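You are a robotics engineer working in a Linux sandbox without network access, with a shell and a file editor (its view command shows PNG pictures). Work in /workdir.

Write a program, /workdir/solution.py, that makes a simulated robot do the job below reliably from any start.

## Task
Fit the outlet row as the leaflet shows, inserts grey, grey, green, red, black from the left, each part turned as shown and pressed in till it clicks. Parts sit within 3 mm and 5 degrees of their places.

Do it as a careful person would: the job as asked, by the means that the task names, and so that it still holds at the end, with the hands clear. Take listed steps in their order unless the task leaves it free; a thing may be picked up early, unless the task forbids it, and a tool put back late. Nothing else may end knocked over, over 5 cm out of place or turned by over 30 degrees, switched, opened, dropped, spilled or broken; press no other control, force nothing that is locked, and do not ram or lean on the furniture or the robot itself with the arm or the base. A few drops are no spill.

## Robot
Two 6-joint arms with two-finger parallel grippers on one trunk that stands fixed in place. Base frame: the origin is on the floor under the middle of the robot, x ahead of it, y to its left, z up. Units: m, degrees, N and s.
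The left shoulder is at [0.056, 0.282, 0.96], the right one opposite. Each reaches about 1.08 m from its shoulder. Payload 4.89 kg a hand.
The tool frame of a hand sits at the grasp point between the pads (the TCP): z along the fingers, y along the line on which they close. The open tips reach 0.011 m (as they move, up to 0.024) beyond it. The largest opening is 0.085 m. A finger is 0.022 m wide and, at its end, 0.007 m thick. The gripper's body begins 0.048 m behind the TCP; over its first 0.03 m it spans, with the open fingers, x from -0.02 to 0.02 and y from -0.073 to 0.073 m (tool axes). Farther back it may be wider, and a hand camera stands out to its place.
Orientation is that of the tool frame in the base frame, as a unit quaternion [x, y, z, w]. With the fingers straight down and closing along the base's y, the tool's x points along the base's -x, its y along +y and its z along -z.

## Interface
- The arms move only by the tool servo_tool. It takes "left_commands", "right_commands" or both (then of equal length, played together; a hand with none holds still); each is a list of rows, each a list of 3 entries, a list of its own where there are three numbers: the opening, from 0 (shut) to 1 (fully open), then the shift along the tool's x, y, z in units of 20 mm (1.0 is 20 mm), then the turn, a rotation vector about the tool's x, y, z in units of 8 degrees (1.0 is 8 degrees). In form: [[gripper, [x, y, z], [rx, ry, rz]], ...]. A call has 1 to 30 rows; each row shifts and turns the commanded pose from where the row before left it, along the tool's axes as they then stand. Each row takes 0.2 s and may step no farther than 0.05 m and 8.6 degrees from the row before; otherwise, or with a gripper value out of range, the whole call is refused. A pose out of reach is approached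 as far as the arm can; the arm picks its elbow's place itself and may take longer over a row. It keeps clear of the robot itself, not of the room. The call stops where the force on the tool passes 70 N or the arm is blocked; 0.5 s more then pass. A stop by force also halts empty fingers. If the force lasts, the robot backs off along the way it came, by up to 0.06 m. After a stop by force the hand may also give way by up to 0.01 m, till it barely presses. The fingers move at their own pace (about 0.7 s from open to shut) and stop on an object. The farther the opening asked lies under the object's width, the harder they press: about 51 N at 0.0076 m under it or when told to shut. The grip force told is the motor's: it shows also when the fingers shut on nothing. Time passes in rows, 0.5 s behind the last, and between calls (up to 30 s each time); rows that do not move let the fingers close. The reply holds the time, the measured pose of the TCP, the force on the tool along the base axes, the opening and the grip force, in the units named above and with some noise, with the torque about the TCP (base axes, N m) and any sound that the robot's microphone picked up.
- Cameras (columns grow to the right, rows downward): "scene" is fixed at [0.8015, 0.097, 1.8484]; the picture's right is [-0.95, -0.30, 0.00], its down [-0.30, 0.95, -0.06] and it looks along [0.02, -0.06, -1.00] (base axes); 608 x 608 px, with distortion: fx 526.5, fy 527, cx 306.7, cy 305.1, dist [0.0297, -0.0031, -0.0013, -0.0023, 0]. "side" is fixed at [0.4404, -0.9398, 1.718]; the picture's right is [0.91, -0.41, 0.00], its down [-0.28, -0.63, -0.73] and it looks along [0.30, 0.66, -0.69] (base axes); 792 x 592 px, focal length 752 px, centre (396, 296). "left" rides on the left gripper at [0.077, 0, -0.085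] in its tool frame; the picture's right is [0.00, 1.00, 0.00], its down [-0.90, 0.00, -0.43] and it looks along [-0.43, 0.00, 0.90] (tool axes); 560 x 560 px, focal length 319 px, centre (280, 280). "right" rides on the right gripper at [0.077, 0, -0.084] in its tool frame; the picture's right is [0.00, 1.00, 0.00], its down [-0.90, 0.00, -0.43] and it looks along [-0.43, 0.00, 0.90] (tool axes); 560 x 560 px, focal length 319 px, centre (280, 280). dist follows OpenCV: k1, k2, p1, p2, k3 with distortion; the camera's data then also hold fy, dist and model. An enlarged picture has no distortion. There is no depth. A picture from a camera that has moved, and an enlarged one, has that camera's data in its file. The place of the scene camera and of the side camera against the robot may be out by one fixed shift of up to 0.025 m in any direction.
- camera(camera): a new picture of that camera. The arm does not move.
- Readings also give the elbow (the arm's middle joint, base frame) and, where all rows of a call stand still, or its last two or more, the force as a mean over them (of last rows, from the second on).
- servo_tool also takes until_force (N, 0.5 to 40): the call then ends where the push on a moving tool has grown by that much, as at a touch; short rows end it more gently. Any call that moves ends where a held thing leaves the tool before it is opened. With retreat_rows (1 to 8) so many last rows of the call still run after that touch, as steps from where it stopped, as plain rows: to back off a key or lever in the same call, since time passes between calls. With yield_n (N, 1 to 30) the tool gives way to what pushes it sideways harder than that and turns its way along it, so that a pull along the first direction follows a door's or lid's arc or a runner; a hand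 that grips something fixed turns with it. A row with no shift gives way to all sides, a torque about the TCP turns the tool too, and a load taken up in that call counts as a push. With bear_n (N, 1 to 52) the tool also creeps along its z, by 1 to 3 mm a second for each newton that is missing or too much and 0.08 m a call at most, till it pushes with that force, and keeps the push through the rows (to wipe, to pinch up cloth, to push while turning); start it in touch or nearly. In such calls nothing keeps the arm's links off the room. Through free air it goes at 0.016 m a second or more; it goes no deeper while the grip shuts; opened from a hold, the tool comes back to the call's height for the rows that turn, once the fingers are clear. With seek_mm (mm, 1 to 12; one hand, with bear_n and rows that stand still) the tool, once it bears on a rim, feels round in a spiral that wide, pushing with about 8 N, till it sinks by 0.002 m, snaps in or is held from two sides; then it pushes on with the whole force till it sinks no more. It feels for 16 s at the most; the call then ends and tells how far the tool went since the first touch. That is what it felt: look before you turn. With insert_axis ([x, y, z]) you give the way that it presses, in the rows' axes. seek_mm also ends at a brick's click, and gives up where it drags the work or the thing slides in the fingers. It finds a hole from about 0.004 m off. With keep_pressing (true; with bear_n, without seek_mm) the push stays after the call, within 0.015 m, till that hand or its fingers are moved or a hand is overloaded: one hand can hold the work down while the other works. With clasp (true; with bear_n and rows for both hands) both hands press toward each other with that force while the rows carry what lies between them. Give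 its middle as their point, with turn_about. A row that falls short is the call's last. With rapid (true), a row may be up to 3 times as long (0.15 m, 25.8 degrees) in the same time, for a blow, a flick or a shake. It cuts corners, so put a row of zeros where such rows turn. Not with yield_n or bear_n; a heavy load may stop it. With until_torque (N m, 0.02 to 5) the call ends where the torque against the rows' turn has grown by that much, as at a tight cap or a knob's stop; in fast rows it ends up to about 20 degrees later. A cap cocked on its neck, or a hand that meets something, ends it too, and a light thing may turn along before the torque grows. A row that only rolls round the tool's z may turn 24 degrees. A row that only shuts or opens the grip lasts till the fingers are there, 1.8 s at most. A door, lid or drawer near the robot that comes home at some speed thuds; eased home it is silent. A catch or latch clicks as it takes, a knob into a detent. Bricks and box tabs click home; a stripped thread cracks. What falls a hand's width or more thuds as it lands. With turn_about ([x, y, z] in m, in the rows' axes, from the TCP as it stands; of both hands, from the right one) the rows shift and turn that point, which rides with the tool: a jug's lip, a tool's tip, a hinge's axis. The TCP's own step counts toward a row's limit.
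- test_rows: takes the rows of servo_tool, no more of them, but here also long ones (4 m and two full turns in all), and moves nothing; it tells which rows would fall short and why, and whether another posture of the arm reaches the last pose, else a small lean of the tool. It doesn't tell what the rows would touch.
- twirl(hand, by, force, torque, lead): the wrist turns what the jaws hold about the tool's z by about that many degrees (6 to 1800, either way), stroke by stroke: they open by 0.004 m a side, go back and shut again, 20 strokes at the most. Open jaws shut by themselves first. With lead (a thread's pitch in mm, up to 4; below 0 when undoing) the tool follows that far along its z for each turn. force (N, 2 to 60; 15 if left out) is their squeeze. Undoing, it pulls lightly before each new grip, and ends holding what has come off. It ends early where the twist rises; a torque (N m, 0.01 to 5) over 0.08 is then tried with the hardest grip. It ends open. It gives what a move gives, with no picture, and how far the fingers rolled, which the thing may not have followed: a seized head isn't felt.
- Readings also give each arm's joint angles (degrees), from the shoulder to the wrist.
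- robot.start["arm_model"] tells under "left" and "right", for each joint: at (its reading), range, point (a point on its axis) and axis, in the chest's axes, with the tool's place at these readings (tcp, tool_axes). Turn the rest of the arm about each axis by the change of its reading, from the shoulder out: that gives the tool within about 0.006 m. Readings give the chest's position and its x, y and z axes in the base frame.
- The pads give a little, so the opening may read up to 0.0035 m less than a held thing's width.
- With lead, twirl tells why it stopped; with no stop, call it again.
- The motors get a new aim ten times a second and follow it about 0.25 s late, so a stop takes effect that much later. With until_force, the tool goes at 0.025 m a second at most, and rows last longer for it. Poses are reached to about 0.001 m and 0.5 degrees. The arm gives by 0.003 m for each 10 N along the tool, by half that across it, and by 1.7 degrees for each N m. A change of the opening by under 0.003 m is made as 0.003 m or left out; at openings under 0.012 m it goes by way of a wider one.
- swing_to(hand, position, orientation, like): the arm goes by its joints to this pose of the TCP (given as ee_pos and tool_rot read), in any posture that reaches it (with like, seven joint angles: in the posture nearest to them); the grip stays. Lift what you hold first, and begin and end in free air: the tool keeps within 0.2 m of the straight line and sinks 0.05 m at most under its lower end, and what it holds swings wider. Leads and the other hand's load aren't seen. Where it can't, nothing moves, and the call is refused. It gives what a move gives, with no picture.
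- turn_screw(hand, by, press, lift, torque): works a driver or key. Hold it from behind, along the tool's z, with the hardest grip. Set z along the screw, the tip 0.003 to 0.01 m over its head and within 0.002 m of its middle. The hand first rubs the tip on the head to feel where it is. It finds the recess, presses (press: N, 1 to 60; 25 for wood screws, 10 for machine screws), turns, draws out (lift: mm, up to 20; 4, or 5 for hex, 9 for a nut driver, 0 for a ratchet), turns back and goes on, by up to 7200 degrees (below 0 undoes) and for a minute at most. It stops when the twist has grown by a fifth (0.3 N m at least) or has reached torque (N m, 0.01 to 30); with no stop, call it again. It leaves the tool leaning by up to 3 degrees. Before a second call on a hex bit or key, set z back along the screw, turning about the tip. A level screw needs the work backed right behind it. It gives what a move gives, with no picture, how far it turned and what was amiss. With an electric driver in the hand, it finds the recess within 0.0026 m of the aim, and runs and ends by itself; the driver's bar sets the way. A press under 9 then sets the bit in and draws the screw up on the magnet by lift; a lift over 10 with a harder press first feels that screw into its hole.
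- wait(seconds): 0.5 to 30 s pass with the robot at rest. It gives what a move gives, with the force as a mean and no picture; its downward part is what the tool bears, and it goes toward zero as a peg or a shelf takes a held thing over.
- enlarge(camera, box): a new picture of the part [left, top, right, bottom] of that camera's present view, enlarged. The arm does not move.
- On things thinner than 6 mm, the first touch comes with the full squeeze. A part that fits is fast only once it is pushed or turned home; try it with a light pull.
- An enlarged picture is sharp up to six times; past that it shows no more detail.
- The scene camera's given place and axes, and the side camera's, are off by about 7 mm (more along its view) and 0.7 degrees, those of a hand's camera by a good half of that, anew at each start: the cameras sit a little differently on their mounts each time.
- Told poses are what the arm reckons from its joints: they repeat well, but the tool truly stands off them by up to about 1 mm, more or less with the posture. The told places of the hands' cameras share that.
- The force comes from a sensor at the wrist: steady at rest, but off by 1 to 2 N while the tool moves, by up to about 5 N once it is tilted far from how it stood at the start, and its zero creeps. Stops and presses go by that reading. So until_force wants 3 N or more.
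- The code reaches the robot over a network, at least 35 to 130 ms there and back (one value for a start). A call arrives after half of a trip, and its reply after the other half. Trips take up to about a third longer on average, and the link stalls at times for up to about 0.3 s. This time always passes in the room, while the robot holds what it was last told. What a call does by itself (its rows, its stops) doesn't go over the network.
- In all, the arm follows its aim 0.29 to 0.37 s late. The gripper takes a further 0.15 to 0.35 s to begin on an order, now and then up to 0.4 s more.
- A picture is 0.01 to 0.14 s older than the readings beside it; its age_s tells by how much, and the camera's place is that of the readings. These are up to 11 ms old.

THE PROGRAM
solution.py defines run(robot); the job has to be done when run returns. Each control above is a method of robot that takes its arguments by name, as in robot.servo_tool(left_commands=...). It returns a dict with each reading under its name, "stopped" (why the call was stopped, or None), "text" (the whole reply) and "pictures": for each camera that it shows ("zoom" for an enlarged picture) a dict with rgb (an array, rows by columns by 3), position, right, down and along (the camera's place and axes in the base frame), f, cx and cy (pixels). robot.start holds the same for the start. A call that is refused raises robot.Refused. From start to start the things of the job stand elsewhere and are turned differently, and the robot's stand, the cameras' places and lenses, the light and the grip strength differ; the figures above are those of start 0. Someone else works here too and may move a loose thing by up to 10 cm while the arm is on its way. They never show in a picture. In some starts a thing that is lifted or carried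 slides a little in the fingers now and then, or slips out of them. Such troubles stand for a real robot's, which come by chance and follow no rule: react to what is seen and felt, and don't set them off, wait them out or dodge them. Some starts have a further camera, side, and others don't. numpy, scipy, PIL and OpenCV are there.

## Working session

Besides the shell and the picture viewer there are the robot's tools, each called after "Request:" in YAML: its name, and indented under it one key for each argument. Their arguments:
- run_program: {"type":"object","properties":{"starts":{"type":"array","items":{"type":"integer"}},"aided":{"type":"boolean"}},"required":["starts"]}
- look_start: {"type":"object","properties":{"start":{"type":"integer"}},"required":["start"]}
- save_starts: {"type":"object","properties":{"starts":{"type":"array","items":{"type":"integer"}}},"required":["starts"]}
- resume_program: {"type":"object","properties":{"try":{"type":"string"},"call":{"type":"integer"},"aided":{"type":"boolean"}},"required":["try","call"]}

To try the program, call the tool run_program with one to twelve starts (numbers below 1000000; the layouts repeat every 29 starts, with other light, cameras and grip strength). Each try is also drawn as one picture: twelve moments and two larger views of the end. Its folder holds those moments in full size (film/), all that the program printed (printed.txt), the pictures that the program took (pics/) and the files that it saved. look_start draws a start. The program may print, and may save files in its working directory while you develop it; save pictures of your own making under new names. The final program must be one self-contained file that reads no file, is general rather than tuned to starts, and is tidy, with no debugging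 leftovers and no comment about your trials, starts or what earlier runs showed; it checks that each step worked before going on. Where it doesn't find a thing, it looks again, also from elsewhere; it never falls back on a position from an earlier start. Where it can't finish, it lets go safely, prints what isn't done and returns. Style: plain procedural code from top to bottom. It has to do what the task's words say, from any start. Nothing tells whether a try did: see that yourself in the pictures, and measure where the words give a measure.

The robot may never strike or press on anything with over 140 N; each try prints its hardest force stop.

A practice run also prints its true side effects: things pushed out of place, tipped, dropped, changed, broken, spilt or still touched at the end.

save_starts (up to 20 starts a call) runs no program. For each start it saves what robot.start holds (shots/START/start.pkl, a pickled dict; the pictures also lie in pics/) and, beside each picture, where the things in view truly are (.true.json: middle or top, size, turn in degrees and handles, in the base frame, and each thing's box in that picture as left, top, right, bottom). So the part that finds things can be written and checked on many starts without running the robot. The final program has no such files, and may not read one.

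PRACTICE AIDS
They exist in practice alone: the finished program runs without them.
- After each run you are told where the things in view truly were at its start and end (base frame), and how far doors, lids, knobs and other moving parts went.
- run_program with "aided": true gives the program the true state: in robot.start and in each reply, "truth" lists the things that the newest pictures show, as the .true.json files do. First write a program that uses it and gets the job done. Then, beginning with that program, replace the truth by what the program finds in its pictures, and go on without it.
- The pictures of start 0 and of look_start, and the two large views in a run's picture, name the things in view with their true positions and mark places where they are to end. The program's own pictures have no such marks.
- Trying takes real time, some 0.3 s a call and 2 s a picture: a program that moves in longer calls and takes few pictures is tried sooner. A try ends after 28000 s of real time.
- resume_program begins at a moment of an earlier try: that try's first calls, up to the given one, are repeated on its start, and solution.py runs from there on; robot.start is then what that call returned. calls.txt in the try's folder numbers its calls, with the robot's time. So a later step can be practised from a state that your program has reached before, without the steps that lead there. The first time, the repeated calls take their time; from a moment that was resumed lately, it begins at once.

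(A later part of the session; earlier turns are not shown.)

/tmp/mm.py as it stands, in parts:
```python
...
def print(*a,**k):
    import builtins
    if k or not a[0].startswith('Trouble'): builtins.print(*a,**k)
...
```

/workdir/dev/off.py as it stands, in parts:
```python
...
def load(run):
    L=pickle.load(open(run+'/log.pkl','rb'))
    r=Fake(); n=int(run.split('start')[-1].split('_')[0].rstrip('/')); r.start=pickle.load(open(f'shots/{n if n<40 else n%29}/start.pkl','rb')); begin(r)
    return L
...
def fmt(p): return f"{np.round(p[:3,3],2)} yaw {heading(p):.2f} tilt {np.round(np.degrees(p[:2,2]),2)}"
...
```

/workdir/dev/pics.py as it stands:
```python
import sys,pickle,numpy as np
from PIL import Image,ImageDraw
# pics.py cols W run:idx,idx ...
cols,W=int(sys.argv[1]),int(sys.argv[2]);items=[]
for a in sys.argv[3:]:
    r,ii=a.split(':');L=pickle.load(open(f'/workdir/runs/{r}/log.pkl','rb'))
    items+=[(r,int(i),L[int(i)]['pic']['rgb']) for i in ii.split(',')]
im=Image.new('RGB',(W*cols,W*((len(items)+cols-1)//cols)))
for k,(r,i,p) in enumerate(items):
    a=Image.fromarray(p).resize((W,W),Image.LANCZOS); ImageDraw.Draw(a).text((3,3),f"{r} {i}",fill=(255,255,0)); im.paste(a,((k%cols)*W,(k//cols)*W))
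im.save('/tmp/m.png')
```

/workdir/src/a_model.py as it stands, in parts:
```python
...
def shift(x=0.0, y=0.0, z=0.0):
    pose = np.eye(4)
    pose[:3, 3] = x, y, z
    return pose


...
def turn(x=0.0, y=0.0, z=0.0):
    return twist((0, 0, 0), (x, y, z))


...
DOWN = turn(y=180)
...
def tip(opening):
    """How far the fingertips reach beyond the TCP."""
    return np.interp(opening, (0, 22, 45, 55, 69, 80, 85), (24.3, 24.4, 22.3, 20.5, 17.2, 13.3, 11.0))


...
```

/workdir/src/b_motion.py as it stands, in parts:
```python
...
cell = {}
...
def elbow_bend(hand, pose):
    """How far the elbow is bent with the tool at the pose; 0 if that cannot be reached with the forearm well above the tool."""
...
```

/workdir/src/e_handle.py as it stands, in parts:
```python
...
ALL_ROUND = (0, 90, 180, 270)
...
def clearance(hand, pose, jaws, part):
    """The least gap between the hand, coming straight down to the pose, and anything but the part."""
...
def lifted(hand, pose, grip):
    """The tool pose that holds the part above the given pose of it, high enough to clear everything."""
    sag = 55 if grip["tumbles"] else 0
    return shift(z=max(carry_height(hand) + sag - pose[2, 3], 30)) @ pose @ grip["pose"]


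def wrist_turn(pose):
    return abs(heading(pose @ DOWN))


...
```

Request:
run_program:
  starts: [157,158,159,160,161,162,163,164,165,166,167,168]

```text
start 157: the program ran to its end; ended at 1001 s after 576 calls; force stops 0; side effects: none; picture: runs/043_start157/film.png
truly, at the start (base frame, m): flush box middle [0.967, 0.261, 0.762], turned -69.0 degrees; flush box middle [0.691, 0.112, 0.762], turned -90.0 degrees; flush box middle [0.708, -0.007, 0.762], turned -90.0 degrees; flush box middle [0.697, -0.102, 0.762], turned -97.0 degrees; flush box middle [0.936, -0.232, 0.762], turned -80.0 degrees; power insert middle [0.681, 0.212, 0.758], turned -1.0 degrees; power insert middle [0.869, 0.415, 0.758], turned -70.0 degrees; charger insert middle [0.824, 0.258, 0.758], turned -75.0 degrees; aerial insert middle [1.005, 0.39, 0.761], turned 12.0 degrees; data insert middle [0.694, 0.423, 0.758], turned -89.0 degrees; network jack middle [0.686, -0.175, 0.748], turned -101.0 degrees; network jack middle [0.721, -0.185, 0.748], turned -102.0 degrees; five-way frame middle [0.947, 0.011, 0.746], turned -91.0 degrees; power cover middle [0.725, -0.435, 0.747], turned -108.0 degrees; power cover middle [0.792, -0.311, 0.747], turned 16.0 degrees; charger cover middle [0.705, -0.291, 0.747], turned -95.0 degrees
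truly, at the end (base frame, m): flush box middle [0.82, 0.142, 0.772], turned -90.0 degrees; flush box middle [0.82, 0.071, 0.772], turned -90.0 degrees; flush box middle [0.82, 0.0, 0.772], turned -90.0 degrees; flush box middle [0.82, -0.071, 0.772], turned -90.0 degrees; flush box middle [0.82, -0.142, 0.772], turned -90.0 degrees; power insert middle [0.82, 0.142, 0.786], turned -90.0 degrees; power insert middle [0.82, 0.071, 0.786], turned -90.0 degrees; charger insert middle [0.82, 0.0, 0.786], turned -90.0 degrees; aerial insert middle [0.82, -0.071, 0.789], turned -90.0 degrees; data insert middle [0.82, -0.142, 0.786], turned -90.0 degrees; network jack middle [0.82, -0.132, 0.807], turned -90.0 degrees; network jack middle [0.82, -0.153, 0.807], turned -90.0 degrees; five-way frame middle [0.82, 0.0, 0.803], turned -90.0 degrees; power cover middle [0.82, 0.071, 0.805], turned -90.0 degrees; power cover middle [0.82, 0.142, 0.805], turned -90.0 degrees; charger cover middle [0.82, 0.0, 0.805], turned -90.0 degrees
The row is complete: every part clicked home.

start 158: the program ran to its end; ended at 1637 s after 792 calls; force stops 0; side effects: none; picture: runs/043_start158/film.png
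truly, at the start (base frame, m): flush box middle [0.957, 0.236, 0.762], turned -97.0 degrees; flush box middle [0.672, 0.11, 0.762], turned -83.0 degrees; flush box middle [0.697, 0.012, 0.762], turned -89.0 degrees; flush box middle [0.709, -0.08, 0.762], turned -91.0 degrees; flush box middle [0.949, -0.266, 0.762], turned -68.0 degrees; power insert middle [0.67, 0.235, 0.758], turned -13.0 degrees; power insert middle [0.785, 0.407, 0.758], turned -56.0 degrees; charger insert middle [0.836, 0.295, 0.758], turned -113.0 degrees; aerial insert middle [0.941, 0.415, 0.761], turned 5.0 degrees; data insert middle [0.681, 0.385, 0.758], turned -92.0 degrees; network jack middle [0.72, -0.148, 0.748], turned -99.0 degrees; network jack middle [0.701, -0.204, 0.748], turned -58.0 degrees; five-way frame middle [0.941, -0.014, 0.746], turned -92.0 degrees; power cover middle [0.73, -0.412, 0.747], turned -56.0 degrees; power cover middle [0.795, -0.321, 0.747], turned -11.0 degrees; charger cover middle [0.706, -0.297, 0.747], turned -103.0 degrees
truly, at the end (base frame, m): flush box middle [0.82, 0.142, 0.772], turned -90.0 degrees; flush box middle [0.82, 0.071, 0.772], turned -90.0 degrees; flush box middle [0.82, 0.0, 0.772], turned -90.0 degrees; flush box middle [0.82, -0.071, 0.772], turned -90.0 degrees; flush box middle [0.82, -0.142, 0.772], turned -90.0 degrees; power insert middle [0.82, 0.142, 0.786], turned -90.0 degrees; power insert middle [0.82, 0.071, 0.786], turned -90.0 degrees; charger insert middle [0.82, 0.0, 0.786], turned -90.0 degrees; aerial insert middle [0.82, -0.071, 0.789], turned -90.0 degrees; data insert middle [0.82, -0.142, 0.786], turned -90.0 degrees; network jack middle [0.754, -0.149, 0.747], turned -55.0 degrees; network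 jack middle [0.701, -0.204, 0.748], turned -58.0 degrees; five-way frame middle [0.941, -0.014, 0.746], turned -92.0 degrees; power cover middle [0.73, -0.412, 0.747], turned -56.0 degrees; power cover middle [0.795, -0.321, 0.747], turned -11.0 degrees; charger cover middle [0.706, -0.297, 0.747], turned -103.0 degrees
Not fitted: jack, jack, frame, grey cover, grey cover, green cover, red cover, black cover.

start 159: the program ran to its end; ended at 976 s after 577 calls; force stops 0; side effects: none; picture: runs/043_start159/film.png
truly, at the start (base frame, m): flush box middle [0.949, 0.266, 0.762], turned -93.0 degrees; flush box middle [0.707, 0.099, 0.762], turned -85.0 degrees; flush box middle [0.692, -0.013, 0.762], turned -94.0 degrees; flush box middle [0.702, -0.111, 0.762], turned -90.0 degrees; flush box middle [0.935, -0.256, 0.762], turned -79.0 degrees; power insert middle [0.672, 0.203, 0.758], turned 2.0 degrees; power insert middle [0.852, 0.416, 0.758], turned -76.0 degrees; charger insert middle [0.831, 0.282, 0.758], turned -69.0 degrees; aerial insert middle [1.024, 0.371, 0.761], turned -30.0 degrees; data insert middle [0.713, 0.41, 0.758], turned -93.0 degrees; network jack middle [0.676, -0.17, 0.748], turned -98.0 degrees; network jack middle [0.714, -0.228, 0.748], turned -57.0 degrees; five-way frame middle [0.945, 0.004, 0.746], turned -88.0 degrees; power cover middle [0.723, -0.414, 0.747], turned -64.0 degrees; power cover middle [0.753, -0.29, 0.747], turned 15.0 degrees; charger cover middle [0.669, -0.298, 0.747], turned -84.0 degrees
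truly, at the end (base frame, m): flush box middle [0.82, 0.142, 0.772], turned -90.0 degrees; flush box middle [0.82, 0.071, 0.772], turned -90.0 degrees; flush box middle [0.82, 0.0, 0.772], turned -90.0 degrees; flush box middle [0.82, -0.071, 0.772], turned -90.0 degrees; flush box middle [0.82, -0.142, 0.772], turned -90.0 degrees; power insert middle [0.82, 0.142, 0.786], turned -90.0 degrees; power insert middle [0.82, 0.071, 0.786], turned -90.0 degrees; charger insert middle [0.82, 0.0, 0.786], turned -90.0 degrees; aerial insert middle [0.82, -0.071, 0.789], turned -90.0 degrees; data insert middle [0.82, -0.142, 0.786], turned -90.0 degrees; network jack middle [0.82, -0.131, 0.807], turned -90.0 degrees; network jack middle [0.82, -0.153, 0.807], turned -90.0 degrees; five-way frame middle [0.82, 0.0, 0.803], turned -90.0 degrees; power cover middle [0.82, 0.071, 0.805], turned -90.0 degrees; power cover middle [0.82, 0.142, 0.805], turned -90.0 degrees; charger cover middle [0.82, 0.0, 0.805], turned -90.0 degrees
The row is complete: every part clicked home.

start 160: the program ran to its end; ended at 1034 s after 607 calls; force stops 0; side effects: none; picture: runs/043_start160/film.png
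truly, at the start (base frame, m): flush box middle [0.931, 0.261, 0.762], turned -104.0 degrees; flush box middle [0.703, 0.11, 0.762], turned -92.0 degrees; flush box middle [0.697, -0.001, 0.762], turned -73.0 degrees; flush box middle [0.674, -0.104, 0.762], turned -93.0 degrees; flush box middle [0.953, -0.28, 0.762], turned -98.0 degrees; power insert middle [0.682, 0.291, 0.758], turned 19.0 degrees; power insert middle [0.814, 0.422, 0.758], turned -82.0 degrees; charger insert middle [0.816, 0.288, 0.758], turned -99.0 degrees; aerial insert middle [0.931, 0.366, 0.761], turned -20.0 degrees; data insert middle [0.675, 0.42, 0.758], turned -82.0 degrees; network jack middle [0.666, -0.196, 0.748], turned -96.0 degrees; network jack middle [0.72, -0.231, 0.748], turned -92.0 degrees; five-way frame middle [0.945, 0.003, 0.746], turned -93.0 degrees; power cover middle [0.682, -0.4, 0.747], turned -65.0 degrees; power cover middle [0.799, -0.275, 0.747], turned 2.0 degrees; charger cover middle [0.699, -0.285, 0.747], turned -85.0 degrees
truly, at the end (base frame, m): flush box middle [0.82, 0.142, 0.772], turned -90.0 degrees; flush box middle [0.82, 0.071, 0.772], turned -90.0 degrees; flush box middle [0.82, 0.0, 0.772], turned -90.0 degrees; flush box middle [0.82, -0.071, 0.772], turned -90.0 degrees; flush box middle [0.82, -0.142, 0.772], turned -90.0 degrees; power insert middle [0.82, 0.142, 0.786], turned -90.0 degrees; power insert middle [0.82, 0.071, 0.786], turned -90.0 degrees; charger insert middle [0.82, 0.0, 0.786], turned -90.0 degrees; aerial insert middle [0.82, -0.071, 0.789], turned -90.0 degrees; data insert middle [0.82, -0.142, 0.786], turned -90.0 degrees; network jack middle [0.82, -0.132, 0.807], turned -90.0 degrees; network jack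 middle [0.82, -0.153, 0.807], turned -90.0 degrees; five-way frame middle [0.82, 0.0, 0.803], turned -90.0 degrees; power cover middle [0.82, 0.071, 0.805], turned -90.0 degrees; power cover middle [0.82, 0.142, 0.805], turned -91.0 degrees; charger cover middle [0.82, 0.0, 0.805], turned -90.0 degrees
The row is complete: every part clicked home.

start 161: the program ran to its end; ended at 914 s after 507 calls; force stops 0; side effects: none; picture: runs/043_start161/film.png
truly, at the start (base frame, m): flush box middle [0.935, 0.273, 0.762], turned -57.0 degrees; flush box middle [0.692, 0.138, 0.762], turned -103.0 degrees; flush box middle [0.696, -0.005, 0.762], turned -111.0 degrees; flush box middle [0.685, -0.108, 0.762], turned -98.0 degrees; flush box middle [0.942, -0.264, 0.762], turned -110.0 degrees; power insert middle [0.7, 0.24, 0.758], turned 6.0 degrees; power insert middle [0.887, 0.423, 0.758], turned -76.0 degrees; charger insert middle [0.832, 0.264, 0.758], turned -86.0 degrees; aerial insert middle [1.05, 0.244, 0.761], turned -13.0 degrees; data insert middle [0.712, 0.41, 0.758], turned -109.0 degrees; network jack middle [0.823, -0.228, 0.748], turned -120.0 degrees; network jack middle [0.72, -0.225, 0.748], turned -112.0 degrees; five-way frame middle [0.942, -0.001, 0.746], turned -91.0 degrees; power cover middle [0.721, -0.432, 0.747], turned -87.0 degrees; power cover middle [0.839, -0.315, 0.747], turned 12.0 degrees; charger cover middle [0.698, -0.295, 0.747], turned -119.0 degrees
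truly, at the end (base frame, m): flush box middle [0.82, 0.142, 0.772], turned -90.0 degrees; flush box middle [0.82, 0.071, 0.772], turned -90.0 degrees; flush box middle [0.82, 0.0, 0.772], turned -90.0 degrees; flush box middle [0.82, -0.071, 0.772], turned -90.0 degrees; flush box middle [0.82, -0.142, 0.772], turned -90.0 degrees; power insert middle [0.82, 0.142, 0.786], turned -90.0 degrees; power insert middle [0.82, 0.071, 0.786], turned -90.0 degrees; charger insert middle [0.82, 0.0, 0.786], turned -90.0 degrees; aerial insert middle [0.82, -0.071, 0.789], turned -90.0 degrees; data insert middle [0.82, -0.142, 0.786], turned -90.0 degrees; network jack middle [0.82, -0.132, 0.807], turned -90.0 degrees; network jack middle [0.82, -0.153, 0.807], turned -90.0 degrees; five-way frame middle [0.82, 0.0, 0.803], turned -90.0 degrees; power cover middle [0.82, 0.071, 0.805], turned -90.0 degrees; power cover middle [0.82, 0.142, 0.805], turned -89.0 degrees; charger cover middle [0.82, 0.0, 0.805], turned -90.0 degrees
The row is complete: every part clicked home.

start 162: the program ran to its end; ended at 951 s after 540 calls; force stops 0; side effects: none; picture: runs/043_start162/film.png
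truly, at the start (base frame, m): flush box middle [0.947, 0.263, 0.762], turned -92.0 degrees; flush box middle [0.689, 0.153, 0.762], turned -95.0 degrees; flush box middle [0.697, 0.016, 0.762], turned -92.0 degrees; flush box middle [0.698, -0.106, 0.762], turned -79.0 degrees; flush box middle [0.926, -0.252, 0.762], turned -79.0 degrees; power insert middle [0.684, 0.271, 0.758], turned 17.0 degrees; power insert middle [0.857, 0.433, 0.758], turned -103.0 degrees; charger insert middle [0.836, 0.306, 0.758], turned -75.0 degrees; aerial insert middle [0.978, 0.384, 0.761], turned -4.0 degrees; data insert middle [0.685, 0.413, 0.758], turned -75.0 degrees; network jack middle [0.773, -0.252, 0.748], turned -85.0 degrees; network jack middle [0.666, -0.173, 0.748], turned -68.0 degrees; five-way frame middle [0.944, 0.012, 0.746], turned -89.0 degrees; power cover middle [0.679, -0.419, 0.747], turned -59.0 degrees; power cover middle [0.833, -0.243, 0.747], turned -18.0 degrees; charger cover middle [0.669, -0.309, 0.747], turned -94.0 degrees
truly, at the end (base frame, m): flush box middle [0.82, 0.142, 0.772], turned -90.0 degrees; flush box middle [0.82, 0.071, 0.772], turned -90.0 degrees; flush box middle [0.82, 0.0, 0.772], turned -90.0 degrees; flush box middle [0.82, -0.071, 0.772], turned -90.0 degrees; flush box middle [0.82, -0.142, 0.772], turned -90.0 degrees; power insert middle [0.82, 0.142, 0.786], turned -90.0 degrees; power insert middle [0.82, 0.071, 0.786], turned -90.0 degrees; charger insert middle [0.82, 0.0, 0.786], turned -90.0 degrees; aerial insert middle [0.82, -0.071, 0.789], turned -90.0 degrees; data insert middle [0.82, -0.142, 0.786], turned -90.0 degrees; network jack middle [0.82, -0.132, 0.807], turned -90.0 degrees; network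 jack middle [0.82, -0.153, 0.807], turned -90.0 degrees; five-way frame middle [0.82, 0.0, 0.803], turned -90.0 degrees; power cover middle [0.82, 0.071, 0.805], turned -89.0 degrees; power cover middle [0.82, 0.142, 0.805], turned -90.0 degrees; charger cover middle [0.82, 0.0, 0.805], turned -90.0 degrees
The row is complete: every part clicked home.

start 163: the program ran to its end; ended at 879 s after 511 calls; force stops 0; side effects: none; picture: runs/043_start163/film.png
truly, at the start (base frame, m): flush box middle [0.923, 0.29, 0.762], turned -60.0 degrees; flush box middle [0.689, 0.091, 0.762], turned -99.0 degrees; flush box middle [0.707, -0.004, 0.762], turned -87.0 degrees; flush box middle [0.711, -0.107, 0.762], turned -87.0 degrees; flush box middle [0.926, -0.253, 0.762], turned -78.0 degrees; power insert middle [0.718, 0.223, 0.758], turned -28.0 degrees; power insert middle [0.866, 0.413, 0.758], turned -110.0 degrees; charger insert middle [0.819, 0.302, 0.758], turned -99.0 degrees; aerial insert middle [0.975, 0.397, 0.761], turned 12.0 degrees; data insert middle [0.677, 0.365, 0.758], turned -90.0 degrees; network jack middle [0.701, -0.178, 0.748], turned -96.0 degrees; network jack middle [0.649, -0.184, 0.748], turned -94.0 degrees; five-way frame middle [0.938, -0.009, 0.746], turned -91.0 degrees; power cover middle [0.738, -0.432, 0.747], turned -122.0 degrees; power cover middle [0.819, -0.289, 0.747], turned -23.0 degrees; charger cover middle [0.731, -0.288, 0.747], turned -110.0 degrees
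truly, at the end (base frame, m): flush box middle [0.82, 0.142, 0.772], turned -90.0 degrees; flush box middle [0.82, 0.071, 0.772], turned -90.0 degrees; flush box middle [0.82, 0.0, 0.772], turned -90.0 degrees; flush box middle [0.82, -0.071, 0.772], turned -90.0 degrees; flush box middle [0.82, -0.142, 0.772], turned -90.0 degrees; power insert middle [0.82, 0.142, 0.786], turned -90.0 degrees; power insert middle [0.82, 0.071, 0.786], turned -90.0 degrees; charger insert middle [0.82, 0.0, 0.786], turned -90.0 degrees; aerial insert middle [0.82, -0.071, 0.789], turned -90.0 degrees; data insert middle [0.82, -0.142, 0.786], turned -90.0 degrees; network jack middle [0.82, -0.132, 0.807], turned -90.0 degrees; network jack middle [0.82, -0.153, 0.807], turned -90.0 degrees; five-way frame middle [0.82, 0.0, 0.803], turned -90.0 degrees; power cover middle [0.82, 0.071, 0.805], turned -90.0 degrees; power cover middle [0.82, 0.142, 0.805], turned -90.0 degrees; charger cover middle [0.82, 0.0, 0.805], turned -90.0 degrees
The row is complete: every part clicked home.

start 164: the program ran to its end; ended at 265 s after 151 calls; force stops 0; side effects: none; picture: runs/043_start164/film.png
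truly, at the start (base frame, m): flush box middle [0.973, 0.274, 0.762], turned -101.0 degrees; flush box middle [0.695, 0.147, 0.762], turned -86.0 degrees; flush box middle [0.695, 0.005, 0.762], turned -72.0 degrees; flush box middle [0.691, -0.099, 0.762], turned -79.0 degrees; flush box middle [0.931, -0.246, 0.762], turned -105.0 degrees; power insert middle [0.71, 0.263, 0.758], turned -27.0 degrees; power insert middle [0.839, 0.394, 0.758], turned -101.0 degrees; charger insert middle [0.839, 0.28, 0.758], turned -88.0 degrees; aerial insert middle [1.029, 0.376, 0.761], turned -25.0 degrees; data insert middle [0.679, 0.417, 0.758], turned -66.0 degrees; network jack middle [0.677, -0.192, 0.748], turned -90.0 degrees; network jack middle [0.715, -0.21, 0.748], turned -91.0 degrees; five-way frame middle [0.947, 0.014, 0.746], turned -89.0 degrees; power cover middle [0.691, -0.418, 0.747], turned -54.0 degrees; power cover middle [0.789, -0.254, 0.747], turned -4.0 degrees; charger cover middle [0.675, -0.306, 0.747], turned -80.0 degrees
truly, at the end (base frame, m): flush box middle [1.061, 0.238, 0.762], turned -105.0 degrees; flush box middle [0.82, 0.071, 0.772], turned -90.0 degrees; flush box middle [0.82, 0.0, 0.772], turned -90.0 degrees; flush box middle [0.82, -0.071, 0.772], turned -90.0 degrees; flush box middle [0.931, -0.246, 0.762], turned -105.0 degrees; power insert middle [0.71, 0.263, 0.758], turned -27.0 degrees; power insert middle [0.839, 0.394, 0.758], turned -101.0 degrees; charger insert middle [0.839, 0.28, 0.758], turned -88.0 degrees; aerial insert middle [1.029, 0.376, 0.761], turned -25.0 degrees; data insert middle [0.679, 0.417, 0.758], turned -66.0 degrees; network jack middle [0.677, -0.192, 0.748], turned -90.0 degrees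; network jack middle [0.715, -0.21, 0.748], turned -91.0 degrees; five-way frame middle [0.947, 0.014, 0.746], turned -89.0 degrees; power cover middle [0.691, -0.418, 0.747], turned -54.0 degrees; power cover middle [0.789, -0.254, 0.747], turned -4.0 degrees; charger cover middle [0.675, -0.306, 0.747], turned -80.0 degrees
Not fitted: box, box, grey insert, grey insert, green insert, red insert, black insert, jack, jack, frame, grey cover, grey cover, green cover, red cover, black cover.

start 165: the program ran to its end; ended at 990 s after 581 calls; force stops 0; side effects: none; picture: runs/043_start165/film.png
truly, at the start (base frame, m): flush box middle [0.954, 0.256, 0.762], turned -81.0 degrees; flush box middle [0.672, 0.105, 0.762], turned -100.0 degrees; flush box middle [0.7, -0.009, 0.762], turned -105.0 degrees; flush box middle [0.697, -0.116, 0.762], turned -79.0 degrees; flush box middle [0.933, -0.28, 0.762], turned -97.0 degrees; power insert middle [0.688, 0.263, 0.758], turned -23.0 degrees; power insert middle [0.876, 0.421, 0.758], turned -81.0 degrees; charger insert middle [0.834, 0.282, 0.758], turned -89.0 degrees; aerial insert middle [0.998, 0.354, 0.761], turned 20.0 degrees; data insert middle [0.688, 0.413, 0.758], turned -99.0 degrees; network jack middle [0.751, -0.234, 0.748], turned -93.0 degrees; network jack middle [0.833, -0.221, 0.748], turned -82.0 degrees; five-way frame middle [0.948, -0.009, 0.746], turned -91.0 degrees; power cover middle [0.727, -0.41, 0.747], turned -56.0 degrees; power cover middle [0.849, -0.286, 0.747], turned 0.0 degrees; charger cover middle [0.737, -0.295, 0.747], turned -99.0 degrees
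truly, at the end (base frame, m): flush box middle [0.82, 0.142, 0.772], turned -90.0 degrees; flush box middle [0.82, 0.071, 0.772], turned -90.0 degrees; flush box middle [0.82, 0.0, 0.772], turned -90.0 degrees; flush box middle [0.82, -0.071, 0.772], turned -90.0 degrees; flush box middle [0.82, -0.142, 0.772], turned -90.0 degrees; power insert middle [0.82, 0.142, 0.786], turned -90.0 degrees; power insert middle [0.82, 0.071, 0.786], turned -90.0 degrees; charger insert middle [0.82, 0.0, 0.786], turned -90.0 degrees; aerial insert middle [0.82, -0.071, 0.789], turned -90.0 degrees; data insert middle [0.82, -0.142, 0.786], turned -90.0 degrees; network jack middle [0.82, -0.132, 0.807], turned -90.0 degrees; network jack middle [0.82, -0.153, 0.807], turned -90.0 degrees; five-way frame middle [0.82, 0.0, 0.803], turned -90.0 degrees; power cover middle [0.82, 0.071, 0.805], turned -90.0 degrees; power cover middle [0.82, 0.142, 0.805], turned -90.0 degrees; charger cover middle [0.82, 0.0, 0.805], turned -90.0 degrees
The row is complete: every part clicked home.

start 166: the program ran to its end; ended at 877 s after 520 calls; force stops 0; side effects: none; picture: runs/043_start166/film.png
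truly, at the start (base frame, m): flush box middle [0.935, 0.242, 0.762], turned -89.0 degrees; flush box middle [0.7, 0.09, 0.762], turned -88.0 degrees; flush box middle [0.707, -0.007, 0.762], turned -84.0 degrees; flush box middle [0.666, -0.098, 0.762], turned -89.0 degrees; flush box middle [0.921, -0.251, 0.762], turned -86.0 degrees; power insert middle [0.7, 0.254, 0.758], turned 21.0 degrees; power insert middle [0.831, 0.422, 0.758], turned -96.0 degrees; charger insert middle [0.83, 0.31, 0.758], turned -82.0 degrees; aerial insert middle [0.939, 0.408, 0.761], turned 5.0 degrees; data insert middle [0.717, 0.401, 0.758], turned -68.0 degrees; network jack middle [0.754, -0.241, 0.748], turned -100.0 degrees; network jack middle [0.764, -0.278, 0.748], turned -121.0 degrees; five-way frame middle [0.953, -0.012, 0.746], turned -90.0 degrees; power cover middle [0.677, -0.395, 0.747], turned -96.0 degrees; power cover middle [0.833, -0.273, 0.747], turned -15.0 degrees; charger cover middle [0.696, -0.288, 0.747], turned -79.0 degrees
truly, at the end (base frame, m): flush box middle [0.82, 0.142, 0.772], turned -90.0 degrees; flush box middle [0.82, 0.071, 0.772], turned -90.0 degrees; flush box middle [0.82, 0.0, 0.772], turned -90.0 degrees; flush box middle [0.82, -0.071, 0.772], turned -90.0 degrees; flush box middle [0.82, -0.142, 0.772], turned -90.0 degrees; power insert middle [0.82, 0.142, 0.786], turned -90.0 degrees; power insert middle [0.82, 0.071, 0.786], turned -90.0 degrees; charger insert middle [0.82, 0.0, 0.786], turned -90.0 degrees; aerial insert middle [0.82, -0.071, 0.789], turned -90.0 degrees; data insert middle [0.82, -0.142, 0.786], turned -90.0 degrees; network jack middle [0.82, -0.132, 0.807], turned -90.0 degrees; network jack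 middle [0.82, -0.153, 0.807], turned -90.0 degrees; five-way frame middle [0.82, 0.0, 0.803], turned -90.0 degrees; power cover middle [0.82, 0.071, 0.805], turned -90.0 degrees; power cover middle [0.82, 0.142, 0.805], turned -90.0 degrees; charger cover middle [0.82, 0.0, 0.805], turned -90.0 degrees
The row is complete: every part clicked home.

start 167: the program ran to its end; ended at 947 s after 521 calls; force stops 0; side effects: none; picture: runs/043_start167/film.png
truly, at the start (base frame, m): flush box middle [0.922, 0.28, 0.762], turned -96.0 degrees; flush box middle [0.701, 0.106, 0.762], turned -88.0 degrees; flush box middle [0.677, 0.0, 0.762], turned -116.0 degrees; flush box middle [0.708, -0.105, 0.762], turned -86.0 degrees; flush box middle [0.955, -0.285, 0.762], turned -87.0 degrees; power insert middle [0.714, 0.235, 0.758], turned 25.0 degrees; power insert middle [0.842, 0.372, 0.758], turned -87.0 degrees; charger insert middle [0.831, 0.267, 0.758], turned -90.0 degrees; aerial insert middle [1.048, 0.312, 0.761], turned -25.0 degrees; data insert middle [0.719, 0.367, 0.758], turned -114.0 degrees; network jack middle [0.732, -0.171, 0.748], turned -57.0 degrees; network jack middle [0.699, -0.221, 0.748], turned -101.0 degrees; five-way frame middle [0.941, 0.01, 0.746], turned -90.0 degrees; power cover middle [0.73, -0.433, 0.747], turned -108.0 degrees; power cover middle [0.836, -0.278, 0.747], turned -25.0 degrees; charger cover middle [0.741, -0.305, 0.747], turned -87.0 degrees
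truly, at the end (base frame, m): flush box middle [0.82, 0.142, 0.772], turned -90.0 degrees; flush box middle [0.82, 0.071, 0.772], turned -90.0 degrees; flush box middle [0.82, 0.0, 0.772], turned -90.0 degrees; flush box middle [0.82, -0.071, 0.772], turned -90.0 degrees; flush box middle [0.82, -0.142, 0.772], turned -90.0 degrees; power insert middle [0.82, 0.142, 0.786], turned -90.0 degrees; power insert middle [0.82, 0.071, 0.786], turned -90.0 degrees; charger insert middle [0.82, 0.0, 0.786], turned -90.0 degrees; aerial insert middle [0.82, -0.071, 0.789], turned -90.0 degrees; data insert middle [0.82, -0.142, 0.786], turned -90.0 degrees; network jack middle [0.82, -0.132, 0.807], turned -90.0 degrees; network jack middle [0.82, -0.153, 0.807], turned -90.0 degrees; five-way frame middle [0.82, 0.0, 0.803], turned -90.0 degrees; power cover middle [0.82, 0.071, 0.805], turned -91.0 degrees; power cover middle [0.82, 0.142, 0.805], turned -90.0 degrees; charger cover middle [0.82, 0.0, 0.805], turned -90.0 degrees
The row is complete: every part clicked home.

start 168: the program ran to its end; ended at 488 s after 235 calls; force stops 0; side effects: none; picture: runs/043_start168/film.png
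truly, at the start (base frame, m): flush box middle [0.915, 0.241, 0.762], turned -73.0 degrees; flush box middle [0.703, 0.113, 0.762], turned -107.0 degrees; flush box middle [0.707, 0.001, 0.762], turned -78.0 degrees; flush box middle [0.706, -0.118, 0.762], turned -91.0 degrees; flush box middle [0.998, -0.276, 0.762], turned -91.0 degrees; power insert middle [0.671, 0.221, 0.758], turned -8.0 degrees; power insert middle [0.862, 0.406, 0.758], turned -76.0 degrees; charger insert middle [0.783, 0.255, 0.758], turned -84.0 degrees; aerial insert middle [0.96, 0.363, 0.761], turned -2.0 degrees; data insert middle [0.694, 0.384, 0.758], turned -57.0 degrees; network jack middle [0.824, -0.133, 0.748], turned -87.0 degrees; network jack middle [0.707, -0.193, 0.748], turned -80.0 degrees; five-way frame middle [0.937, -0.015, 0.746], turned -91.0 degrees; power cover middle [0.821, -0.448, 0.747], turned -82.0 degrees; power cover middle [0.784, -0.309, 0.747], turned -7.0 degrees; charger cover middle [0.677, -0.289, 0.747], turned -69.0 degrees
truly, at the end (base frame, m): flush box middle [0.915, 0.241, 0.762], turned -73.0 degrees; flush box middle [0.703, 0.113, 0.762], turned -107.0 degrees; flush box middle [0.707, 0.001, 0.762], turned -78.0 degrees; flush box middle [0.706, -0.118, 0.762], turned -91.0 degrees; flush box middle [0.998, -0.276, 0.762], turned -91.0 degrees; power insert middle [0.671, 0.221, 0.758], turned -8.0 degrees; power insert middle [0.862, 0.406, 0.758], turned -76.0 degrees; charger insert middle [0.783, 0.255, 0.758], turned -84.0 degrees; aerial insert middle [0.96, 0.363, 0.761], turned -2.0 degrees; data insert middle [0.694, 0.384, 0.758], turned -57.0 degrees; network jack middle [0.819, -0.241, 0.747], turned 0.0 degrees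; network jack middle [0.707, -0.193, 0.748], turned -80.0 degrees; five-way frame middle [0.937, -0.015, 0.746], turned -91.0 degrees; power cover middle [0.821, -0.448, 0.747], turned -82.0 degrees; power cover middle [0.784, -0.309, 0.747], turned -7.0 degrees; charger cover middle [0.677, -0.289, 0.747], turned -69.0 degrees
Not fitted: box, box, box, box, box, grey insert, grey insert, green insert, red insert, black insert, jack, jack, frame, grey cover, grey cover, green cover, red cover, black cover.
```

```bash
cd /workdir && echo ==158; sed -n "/SNAP.*jack/,\$p" runs/043_start158/dbg.txt | cut -c1-200 | head -48; echo ==164; tail -n +44 runs/043_start164/dbg.txt | cut -c1-200 | head -22; echo ==168; sed -n "/SNAP/,\$p" runs/043_start168/dbg.txt | cut -c1-200 | head -45
```

```text
==158
SNAP 355 ('jack', None, 131.5)
  direct right 0 [721.4 -148.0 773.9] yaw 81.3
  inspect right jack None [720.0 -148.8 739.8] yaw -98.9 [1. 1.] [0.75]
  gripped 16.7 37.2 [0.7 -0.0 -0.3]
   362 597s r [819.3 -131.8 858.5] e [-0.5 -0.0 8.7] [-0.2 -0.0 -0.0] F [0.5 -1.5 0.1] w 10.1 0 stopped in row 4 (right hand): the held thing left the tool; the commanded pose is now the measured one
TROUBLE 362 86 the jack slipped out of the fingers
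SNAP 363 ('jack', None, 131.5)
  blob [751.3 -136.2 747.8] [(41, 0.87, 91), (39, 0.86, 91), (36, 0.8, 90), (34, 0.8, 91), (32, 0.75, 82)]
  placed jack ('[750.2 -137.0 746.8]', 91, np.float64(739.1))
  blob [750.2 -137.0 746.8] [(39, 0.67, 89), (33, 0.64, 90), (31, 0.63, 89), (14, 0.53, 92), (11, 0.52, 89)]
  placed jack ('[750.0 -136.8 746.6]', 89, np.float64(739.0))
  drag right 1.3 [-14.2 14.1 0.0] 0.0
  dragged [-0.1 0.3 14.5 0.1 -0.1 -0.0]
  blob [751.8 -138.7 747.8] [(49, 0.95, 92), (47, 0.93, 92), (47, 0.91, 91), (46, 0.92, 92), (45, 0.9, 91)]
  placed jack ('[750.9 -140.6 746.4]', 92, np.float64(738.6))
  blob [750.9 -140.6 746.4] [(35, 0.66, 90), (32, 0.64, 90), (32, 0.64, 90), (32, 0.64, 90), (31, 0.64, 90)]
  placed jack ('[751.1 -140.6 746.4]', 90, np.float64(738.8))
  drag left 1.4 [-14.2 14.1 0.0] 0.0
  dragged [0.5 0.9 11.7 0.0 -0.0 0.0]
  blob [749.0 -142.5 747.8] [(45, 0.91, 92), (45, 0.92, 92), (43, 0.9, 92), (43, 0.9, 91), (32, 0.75, 80)]
  placed jack ('[750.7 -141.9 746.6]', 92, np.float64(738.9))
  blob [750.7 -141.9 746.6] [(36, 0.67, 90), (33, 0.64, 90), (32, 0.64, 90), (32, 0.64, 90), (30, 0.63, 90)]
  placed jack ('[751.1 -141.6 746.3]', 90, np.float64(738.7))
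  drag left 1.4 [-14.2 14.1 0.0] 0.0
  dragged [0.1 0.3 12.2 0.2 0.4 -0.0]
  blob [752.9 -143.5 747.8] [(43, 0.89, 92), (42, 0.89, 92), (42, 0.89, 91), (42, 0.89, 91), (41, 0.86, 91)]
  placed jack ('[752.6 -145.0 746.3]', 92, np.float64(738.4))
  blob [752.6 -145.0 746.3] [(30, 0.63, 90), (22, 0.58, 89), (21, 0.58, 89), (20, 0.57, 89), (9, 0.51, 89)]
  placed jack ('[752.6 -145.1 746.5]', 90, np.float64(739.0))
  drag left 1.4 [-14.2 14.1 0.0] 0.0
  dragged [-0.8 0.2 14.6 0.0 0.0 0.0]
  blob [754.4 -147.0 747.8] [(38, 0.85, 91), (37, 0.83, 92), (36, 0.82, 91), (35, 0.81, 91), (35, 0.77, 79)]
  placed jack ('[753.9 -148.8 746.0]', 91, np.float64(738.3))
  blob [753.9 -148.8 746.0] [(28, 0.61, 90), (26, 0.6, 90), (25, 0.6, 90), (24, 0.59, 89), (5, 0.48, 90)]
  placed jack ('[753.8 -149.0 746.5]', 90, np.float64(739.0))
  blob [753.3 -150.1 747.8] [(44, 0.92, 93), (44, 0.9, 92), (43, 0.91, 92), (42, 0.9, 92), (41, 0.88, 93)]
  placed jack ('[753.8 -148.5 746.2]', 93, np.float64(738.2))
  blob [753.8 -148.5 746.2] [(28, 0.62, 89), (22, 0.58, 89), (22, 0.58, 89), (22, 0.58, 89), (5, 0.48, 89)]
  placed jack ('[753.9 -148.9 746.4]', 89, np.float64(738.8))
  blob [753.3 -149.7 747.8] [(32, 0.78, 90), (29, 0.73, 91), (29, 0.73, 91), (28, 0.73, 91), (27, 0.7, 83)]
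  placed jack ('[753.8 -148.8 746.8]', 90, np.float64(739.1))
  blob [753.8 -148.8 746.8] [(28, 0.61, 90), (24, 0.6, 90), (24, 0.59, 90), (23, 0.59, 90), (22, 0.58, 90)]
  placed jack ('[753.8 -148.8 746.2]', 90, np.float64(738.7))
  inspect right jack None [753.7 -149.9 739.3] yaw -55.3 [0.42 0.  ] [0.29]
  blob [732.8 -120.1 779.8] []
  blob [816.8 -88.1 835.8] []
  blob [820.8 83.9 835.8] []
  blob [816.8 -100.1 835.8] []
==164
  left over 10.2 of 42.0 [-0.0 -0.2 -10.2 -0.5 -0.2 -0.2]
  press right [0.0 -1.4] click
SNAP 130 ('box', None, -142.0)
  direct left 10 [970.0 273.9 790.1] yaw -11.5 tilt [-9.7 2.0]
  inspect left box None [968.3 265.9 740.3] yaw -103.0 [0.15 0.  ] []
TROUBLE 133 47 the box is not where it was
SNAP 134 ('box', None, -142.0)
  blob [1060.9 237.3 764.3] [(242, 0.89, 0), (241, 0.89, 0), (99, 0.63, 6), (62, 0.58, 179), (62, 0.56, 8)]
  placed box ('[1061.4 237.2 762.3]', 0, np.float64(740.0))
  blob [1061.4 237.2 762.3] [(187, 0.95, 0), (187, 0.95, 0), (186, 0.95, 0), (-11, 0.42, 7)]
  placed box ('[1061.6 237.6 762.1]', 0, np.float64(740.0))
  inspect left box None [1061.2 237.6 740.2] yaw -104.8 [1. 1.] []
TROUBLE 148 54 the box cannot be got at
SNAP 148 ('box', None, -142.0)
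TROUBLE 148 54 the box cannot be got at
SNAP 148 ('box', None, -142.0)
TROUBLE 148 54 the box cannot be got at
SNAP 148 ('box', None, -142.0)
TROUBLE 148 54 the box cannot be got at
SNAP 148 ('box', None, -142.0)
TROUBLE 148 54 the box cannot be got at
SNAP 148 ('box', None, -142.0)
==168
SNAP 64 ('box', None, 0.0)
TROUBLE 67 36 the jack is not under the fingers
SNAP 68 ('box', None, 0.0)
  blob [808.1 -53.5 748.4] [(26, 0.72, 8), (26, 0.71, 8), (24, 0.69, 14), (24, 0.7, 9), (22, 0.66, 3)]
  placed jack ('[805.2 -52.5 748.0]', 8, np.float64(738.8))
  blob [805.2 -52.5 748.0] [(8, 0.49, 0), (7, 0.49, 0), (6, 0.48, 0), (6, 0.48, 0), (6, 0.48, 0)]
  placed jack ('[804.3 -52.6 747.8]', 0, np.float64(739.7))
  blob [807.3 -54.6 756.4] [(22, 0.67, 7), (22, 0.65, 7), (18, 0.63, 1), (15, 0.63, 103), (15, 0.62, 100)]
  blob [707.3 -194.6 748.4] []
  blob [815.3 -46.6 748.4] [(16, 0.6, 7), (14, 0.58, 8), (14, 0.6, 82), (10, 0.54, 10), (9, 0.53, 93)]
  blob [803.3 -58.6 772.4] [(5, 0.51, 100), (4, 0.49, 100), (4, 0.49, 71), (4, 0.49, 72), (4, 0.49, 71)]
  blob [711.3 -190.6 764.4] [(9, 0.54, 159), (7, 0.53, 88), (7, 0.53, 111), (3, 0.48, 95), (3, 0.48, 97)]
  blob [799.3 -70.6 780.4] [(1, 0.46, 102), (1, 0.46, 102), (0, 0.45, 103), (0, 0.45, 102), (0, 0.45, 91)]
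  blob [799.3 -46.6 748.4] [(27, 0.73, 18), (26, 0.71, 18), (22, 0.67, 18), (15, 0.61, 105), (15, 0.62, 88)]
  placed jack ('[806.7 -51.5 747.3]', 18, np.float64(736.7))
  blob [806.7 -51.5 747.3] [(10, 0.51, 0), (10, 0.5, 0), (9, 0.5, 0), (8, 0.49, 0), (6, 0.49, 0)]
  placed jack ('[804.3 -52.7 748.1]', 0, np.float64(739.9))
  blob [835.3 -46.7 836.4] []
  blob [823.3 -54.7 836.4] []
  blob [827.3 -42.7 820.4] []
  blob [835.3 -34.7 828.4] []
  blob [823.3 -38.7 836.4] []
  blob [823.3 -34.7 804.4] [(11, 0.47, 120), (8, 0.46, 125), (6, 0.37, 130), (6, 0.4, 125), (5, 0.3, 142)]
  blob [823.3 -270.7 836.4] []
  blob [819.3 -30.7 820.4] []
  blob [1059.3 -270.7 836.4] []
  blob [839.3 -30.7 804.4] [(12, 0.54, 125), (10, 0.48, 125), (9, 0.48, 125), (8, 0.35, 125), (8, 0.47, 125)]
  placed jack ('[830.0 -34.0 799.4]', 125, np.float64(788.1))
  inspect right jack None [804.4 -52.2 739.7] yaw -87.1 [1. 1.] [0.75]
  drag right -0.1 [15.8 -19.3 -0.0] -3.02
  dragged [0.6 -0.1 7.6 -0.3 0.0 -0.2]
  inspect right jack None [820.4 -70.0 739.7] yaw -94.4 [0.17 0.  ] [0.08]
  blob [808.2 -71.5 756.4] [(18, 0.63, 90), (14, 0.59, 91), (14, 0.59, 90), (14, 0.6, 89), (12, 0.57, 87)]
  blob [816.2 -63.5 748.4] [(17, 0.62, 89), (16, 0.62, 90), (14, 0.59, 90), (11, 0.56, 95), (11, 0.56, 96)]
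  blob [804.2 -67.5 772.4] [(2, 0.47, 100), (-2, 0.43, 101), (-3, 0.41, 103), (-3, 0.42, 62), (-3, 0.41, 107)]
  blob [804.2 -59.5 756.4] [(18, 0.64, 90), (15, 0.61, 91), (13, 0.6, 88), (11, 0.57, 88), (10, 0.56, 94)]
  blob [804.2 -79.5 772.4] [(-1, 0.43, 102), (-1, 0.43, 103), (-2, 0.43, 97), (-2, 0.43, 101), (-3, 0.42, 103)]
  blob [820.2 -75.5 748.4] [(11, 0.57, 89), (11, 0.56, 97), (10, 0.54, 96), (9, 0.54, 99), (8, 0.54, 75)]
  blob [712.2 -191.5 756.4] []
  blob [700.2 -191.5 756.4] [(6, 0.52, 131)]
  blob [796.2 -59.5 780.4] [(6, 0.51, 115), (5, 0.5, 77), (4, 0.49, 77), (4, 0.49, 109), (4, 0.49, 109)]
  blob [808.2 -83.5 748.4] [(-9, 0.36, 102), (-11, 0.33, 103), (-11, 0.31, 72), (-14, 0.29, 102), (-16, 0.28, 82)]
  placed jack ('[809.2 -69.8 747.3]', 90, np.float64(739.7))
  blob [809.2 -69.8 747.3] [(31, 0.64, 87), (31, 0.64, 87), (30, 0.63, 88), (30, 0.63, 87), (29, 0.63, 88)]
  placed jack ('[809.4 -70.1 747.2]', 87, np.float64(739.4))
```

```bash
cd /workdir && sed -n "/SNAP/,\$p" runs/043_start168/dbg.txt | cut -c1-170 | tail -n +46 | grep -v "\] \[\]$" | head -60; cat runs/043_start168/printed.txt; sed -n "/SNAP.*jack/,\$p" runs/043_start158/dbg.txt | cut -c1-170 | tail -n +49 | grep -v "\] \[\]$" | grep -v blob | head -20
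```

```text
  drag right -1.5 [10.8 -1.3 0.0] -38.94
  dragged [0.2 1.2 0.2 -0.3 0.0 -0.0]
  blob [820.2 -71.5 748.4] [(36, 0.79, 91), (32, 0.77, 92), (31, 0.75, 92), (30, 0.74, 92), (28, 0.75, 179)]
  placed jack ('[819.9 -70.1 747.1]', 91, np.float64(739.1))
  blob [819.9 -70.1 747.1] [(51, 0.75, 90), (51, 0.75, 89), (50, 0.75, 89), (50, 0.75, 90), (47, 0.72, 90)]
  placed jack ('[819.5 -70.0 746.9]', 90, np.float64(739.3))
  drag right -1.5 [0.7 -1.4 -0.0] -0.41
  dragged [-0.3 1.0 0.3 -0.0 0.1 -0.4]
  blob [820.2 -71.5 756.4] [(35, 0.81, 95), (34, 0.8, 94), (34, 0.79, 94), (33, 0.78, 95), (26, 0.7, 95)]
  placed jack ('[820.6 -70.6 747.7]', 95, np.float64(739.3))
  blob [820.6 -70.6 747.7] [(58, 0.78, 90), (57, 0.78, 90), (54, 0.76, 90), (53, 0.76, 90), (52, 0.76, 90)]
  placed jack ('[820.5 -70.8 746.8]', 90, np.float64(739.3))
  gripped 16.5 28.2 [0.2 -0.6 0.1]
  set down [-0.9 -0.2 0.1]
  blob [819.0 -240.7 748.4] [(43, 0.89, 89), (41, 0.87, 90), (40, 0.84, 90), (33, 0.8, 75), (31, 0.73, 93)]
  placed jack ('[819.6 -241.1 746.8]', 89, np.float64(739.0))
  blob [819.6 -241.1 746.8] [(73, 0.86, 89), (72, 0.86, 89), (68, 0.84, 90), (67, 0.83, 90), (35, 0.64, 84)]
  placed jack ('[819.5 -241.0 747.1]', 89, np.float64(739.5))
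TROUBLE 232 97 the jack cannot be got at
SNAP 232 ('box', None, 0.0)
TROUBLE 232 97 the jack cannot be got at
SNAP 232 ('box', None, 0.0)
TROUBLE 232 97 the jack cannot be got at
SNAP 232 ('box', None, 0.0)
TROUBLE 232 97 the jack cannot be got at
SNAP 232 ('box', None, 0.0)
TROUBLE 232 97 the jack cannot be got at
SNAP 232 ('box', None, 0.0)
TROUBLE 232 97 the jack cannot be got at
SNAP 232 ('box', None, 0.0)
TROUBLE 232 97 the jack cannot be got at
SNAP 232 ('box', None, 0.0)
TROUBLE 232 97 the jack cannot be got at
SNAP 232 ('box', None, 0.0)
TROUBLE 232 97 the jack cannot be got at
SNAP 232 ('box', None, 0.0)
TROUBLE 232 97 the jack cannot be got at
SNAP 232 ('box', None, 0.0)
TROUBLE 232 97 the jack cannot be got at
END 0 fitted
Not fitted: box, box, box, box, box, grey insert, grey insert, green insert, red insert, black insert, jack, jack, frame, grey cover, grey cover, green cover, red cover, black cover.
  placed jack ('[804.7 112.8 819.7]', 23, np.float64(808.8))
  inspect right jack None [753.5 -148.8 739.3] yaw -55.5 [0.5 0. ] [0.36]
  placed jack False
  inspect right jack None [754.5 -149.0 739.3] yaw -55.2 [0.5 0. ] [0.29]
  placed jack False
  inspect right jack None [753.2 -150.2 739.3] yaw -55.1 [0.5 0. ] [0.25]
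  placed jack False
  placed jack ('[830.8 -32.6 804.0]', 120, np.float64(793.3))
  placed jack ('[823.2 -36.4 799.5]', 92, np.float64(788.3))
  inspect right jack None [753.9 -149.3 739.3] yaw -55.4 [0.5 0. ] [0.29]
  placed jack ('[830.3 109.7 804.1]', 126, np.float64(790.7))
  placed jack False
  inspect right cover grey [1050.2 -41.0 739.3] yaw -6.0 [0.19 0.   1.  ] [1.19]
  placed jack ('[832.1 -171.7 813.4]', 75, np.float64(803.2))
  placed jack False
  placed jack False
  inspect left cover grey [1045.3 58.9 739.8] yaw -103.9 [0.5 0.  1. ] [1.5]
  inspect left cover grey [1047.9 162.7 739.8] yaw -1.4 [0.5 0.  1. ] [1.5]
  placed jack False
  placed jack False
```

```bash
cd /workdir && cat dev/tumble.py | head -30; cat > /tmp/t.py <<'E'
exec(open('/workdir/dev/off.py').read())
def state(f):
    cell.clear(); cell.update(pickle.load(open(f,'rb')))
state('runs/043_start164/snap148.pkl')
print(cell['leaflet'])
part=max(cell['loose'],key=lambda p:p['pose'][0,3]); print(fmt(part['pose']))
for lean in (15,20,25,30,35,40,45,50):
    out=[]
    for q in ALL_ROUND:
        for s in (1,-1):
            g={'pose':shift(0,0,33)@turn(z=q)@turn(y=-lean*s)@DOWN@shift(z=-tip(69.3)),'tumbles':False}
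            b=elbow_bend('left',lifted('left',part['pose'],g))
            if b>3: out.append((q,s,round(wrist_turn(part['pose']@g['pose'])),round(b),round(elbow_bend('left',part['pose']@g['pose'])),round(clearance('left',part['pose']@g['pose'],77,part))))
    print(lean,out)
E
python /tmp/t.py; python dev/pics.py 2 600 043_start164:48,52
```

```text
exec(open('dev/off.py').read())
def vec(v,n=1): return '['+' '.join(f'{a:.{n}f}' for a in v)+']'
def note(*a): print('  ',*a)
def state(run,call):
    d=pickle.load(open(f'runs/{run}/snap{call}.pkl','rb')); cell.update(d); cell.setdefault('bench',{})
def snap_after(run,logidx):
    c=None
    for l in open(f'runs/{run}/dbg.txt'):
        w=l.split()
        if w and w[0]=='TROUBLE' and int(w[2])<=logidx: c='next'
        if w and w[0]=='SNAP' and c=='next': c=w[1]
    return c
def bench_of(L,hand):
    l=[l for l in L if l['cam']==hand and l['pic']['f']<400][1]
    return colour_at(V(l,True),placed(cell['panel'][hand], block(range(-450, 451, 10), range(-160, 171, 10), (0,))))
def wire_items(v,kind,p): return [(WIRE[kind][facing(kind,placed(inv(p),v['pose'][:3,3]))],p)] if p is not None else []
{'left': np.int64(195), 'right': np.int64(235)}
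[1061.25  237.62  740.21] yaw -104.80 tilt [-0.07  0.06]
15 []
20 []
25 [(90, 1, 15, 14, 18, -3), (270, -1, 165, 14, 18, -3)]
30 [(90, 1, 15, 28, 29, -3), (270, -1, 165, 28, 29, -3)]
35 [(90, 1, 15, 36, 36, -3), (270, -1, 165, 36, 36, -3)]
40 [(90, 1, 15, 42, 41, -3), (270, -1, 165, 42, 41, -3)]
45 [(90, 1, 15, 46, 45, -3), (270, -1, 165, 46, 45, -3)]
50 []
```

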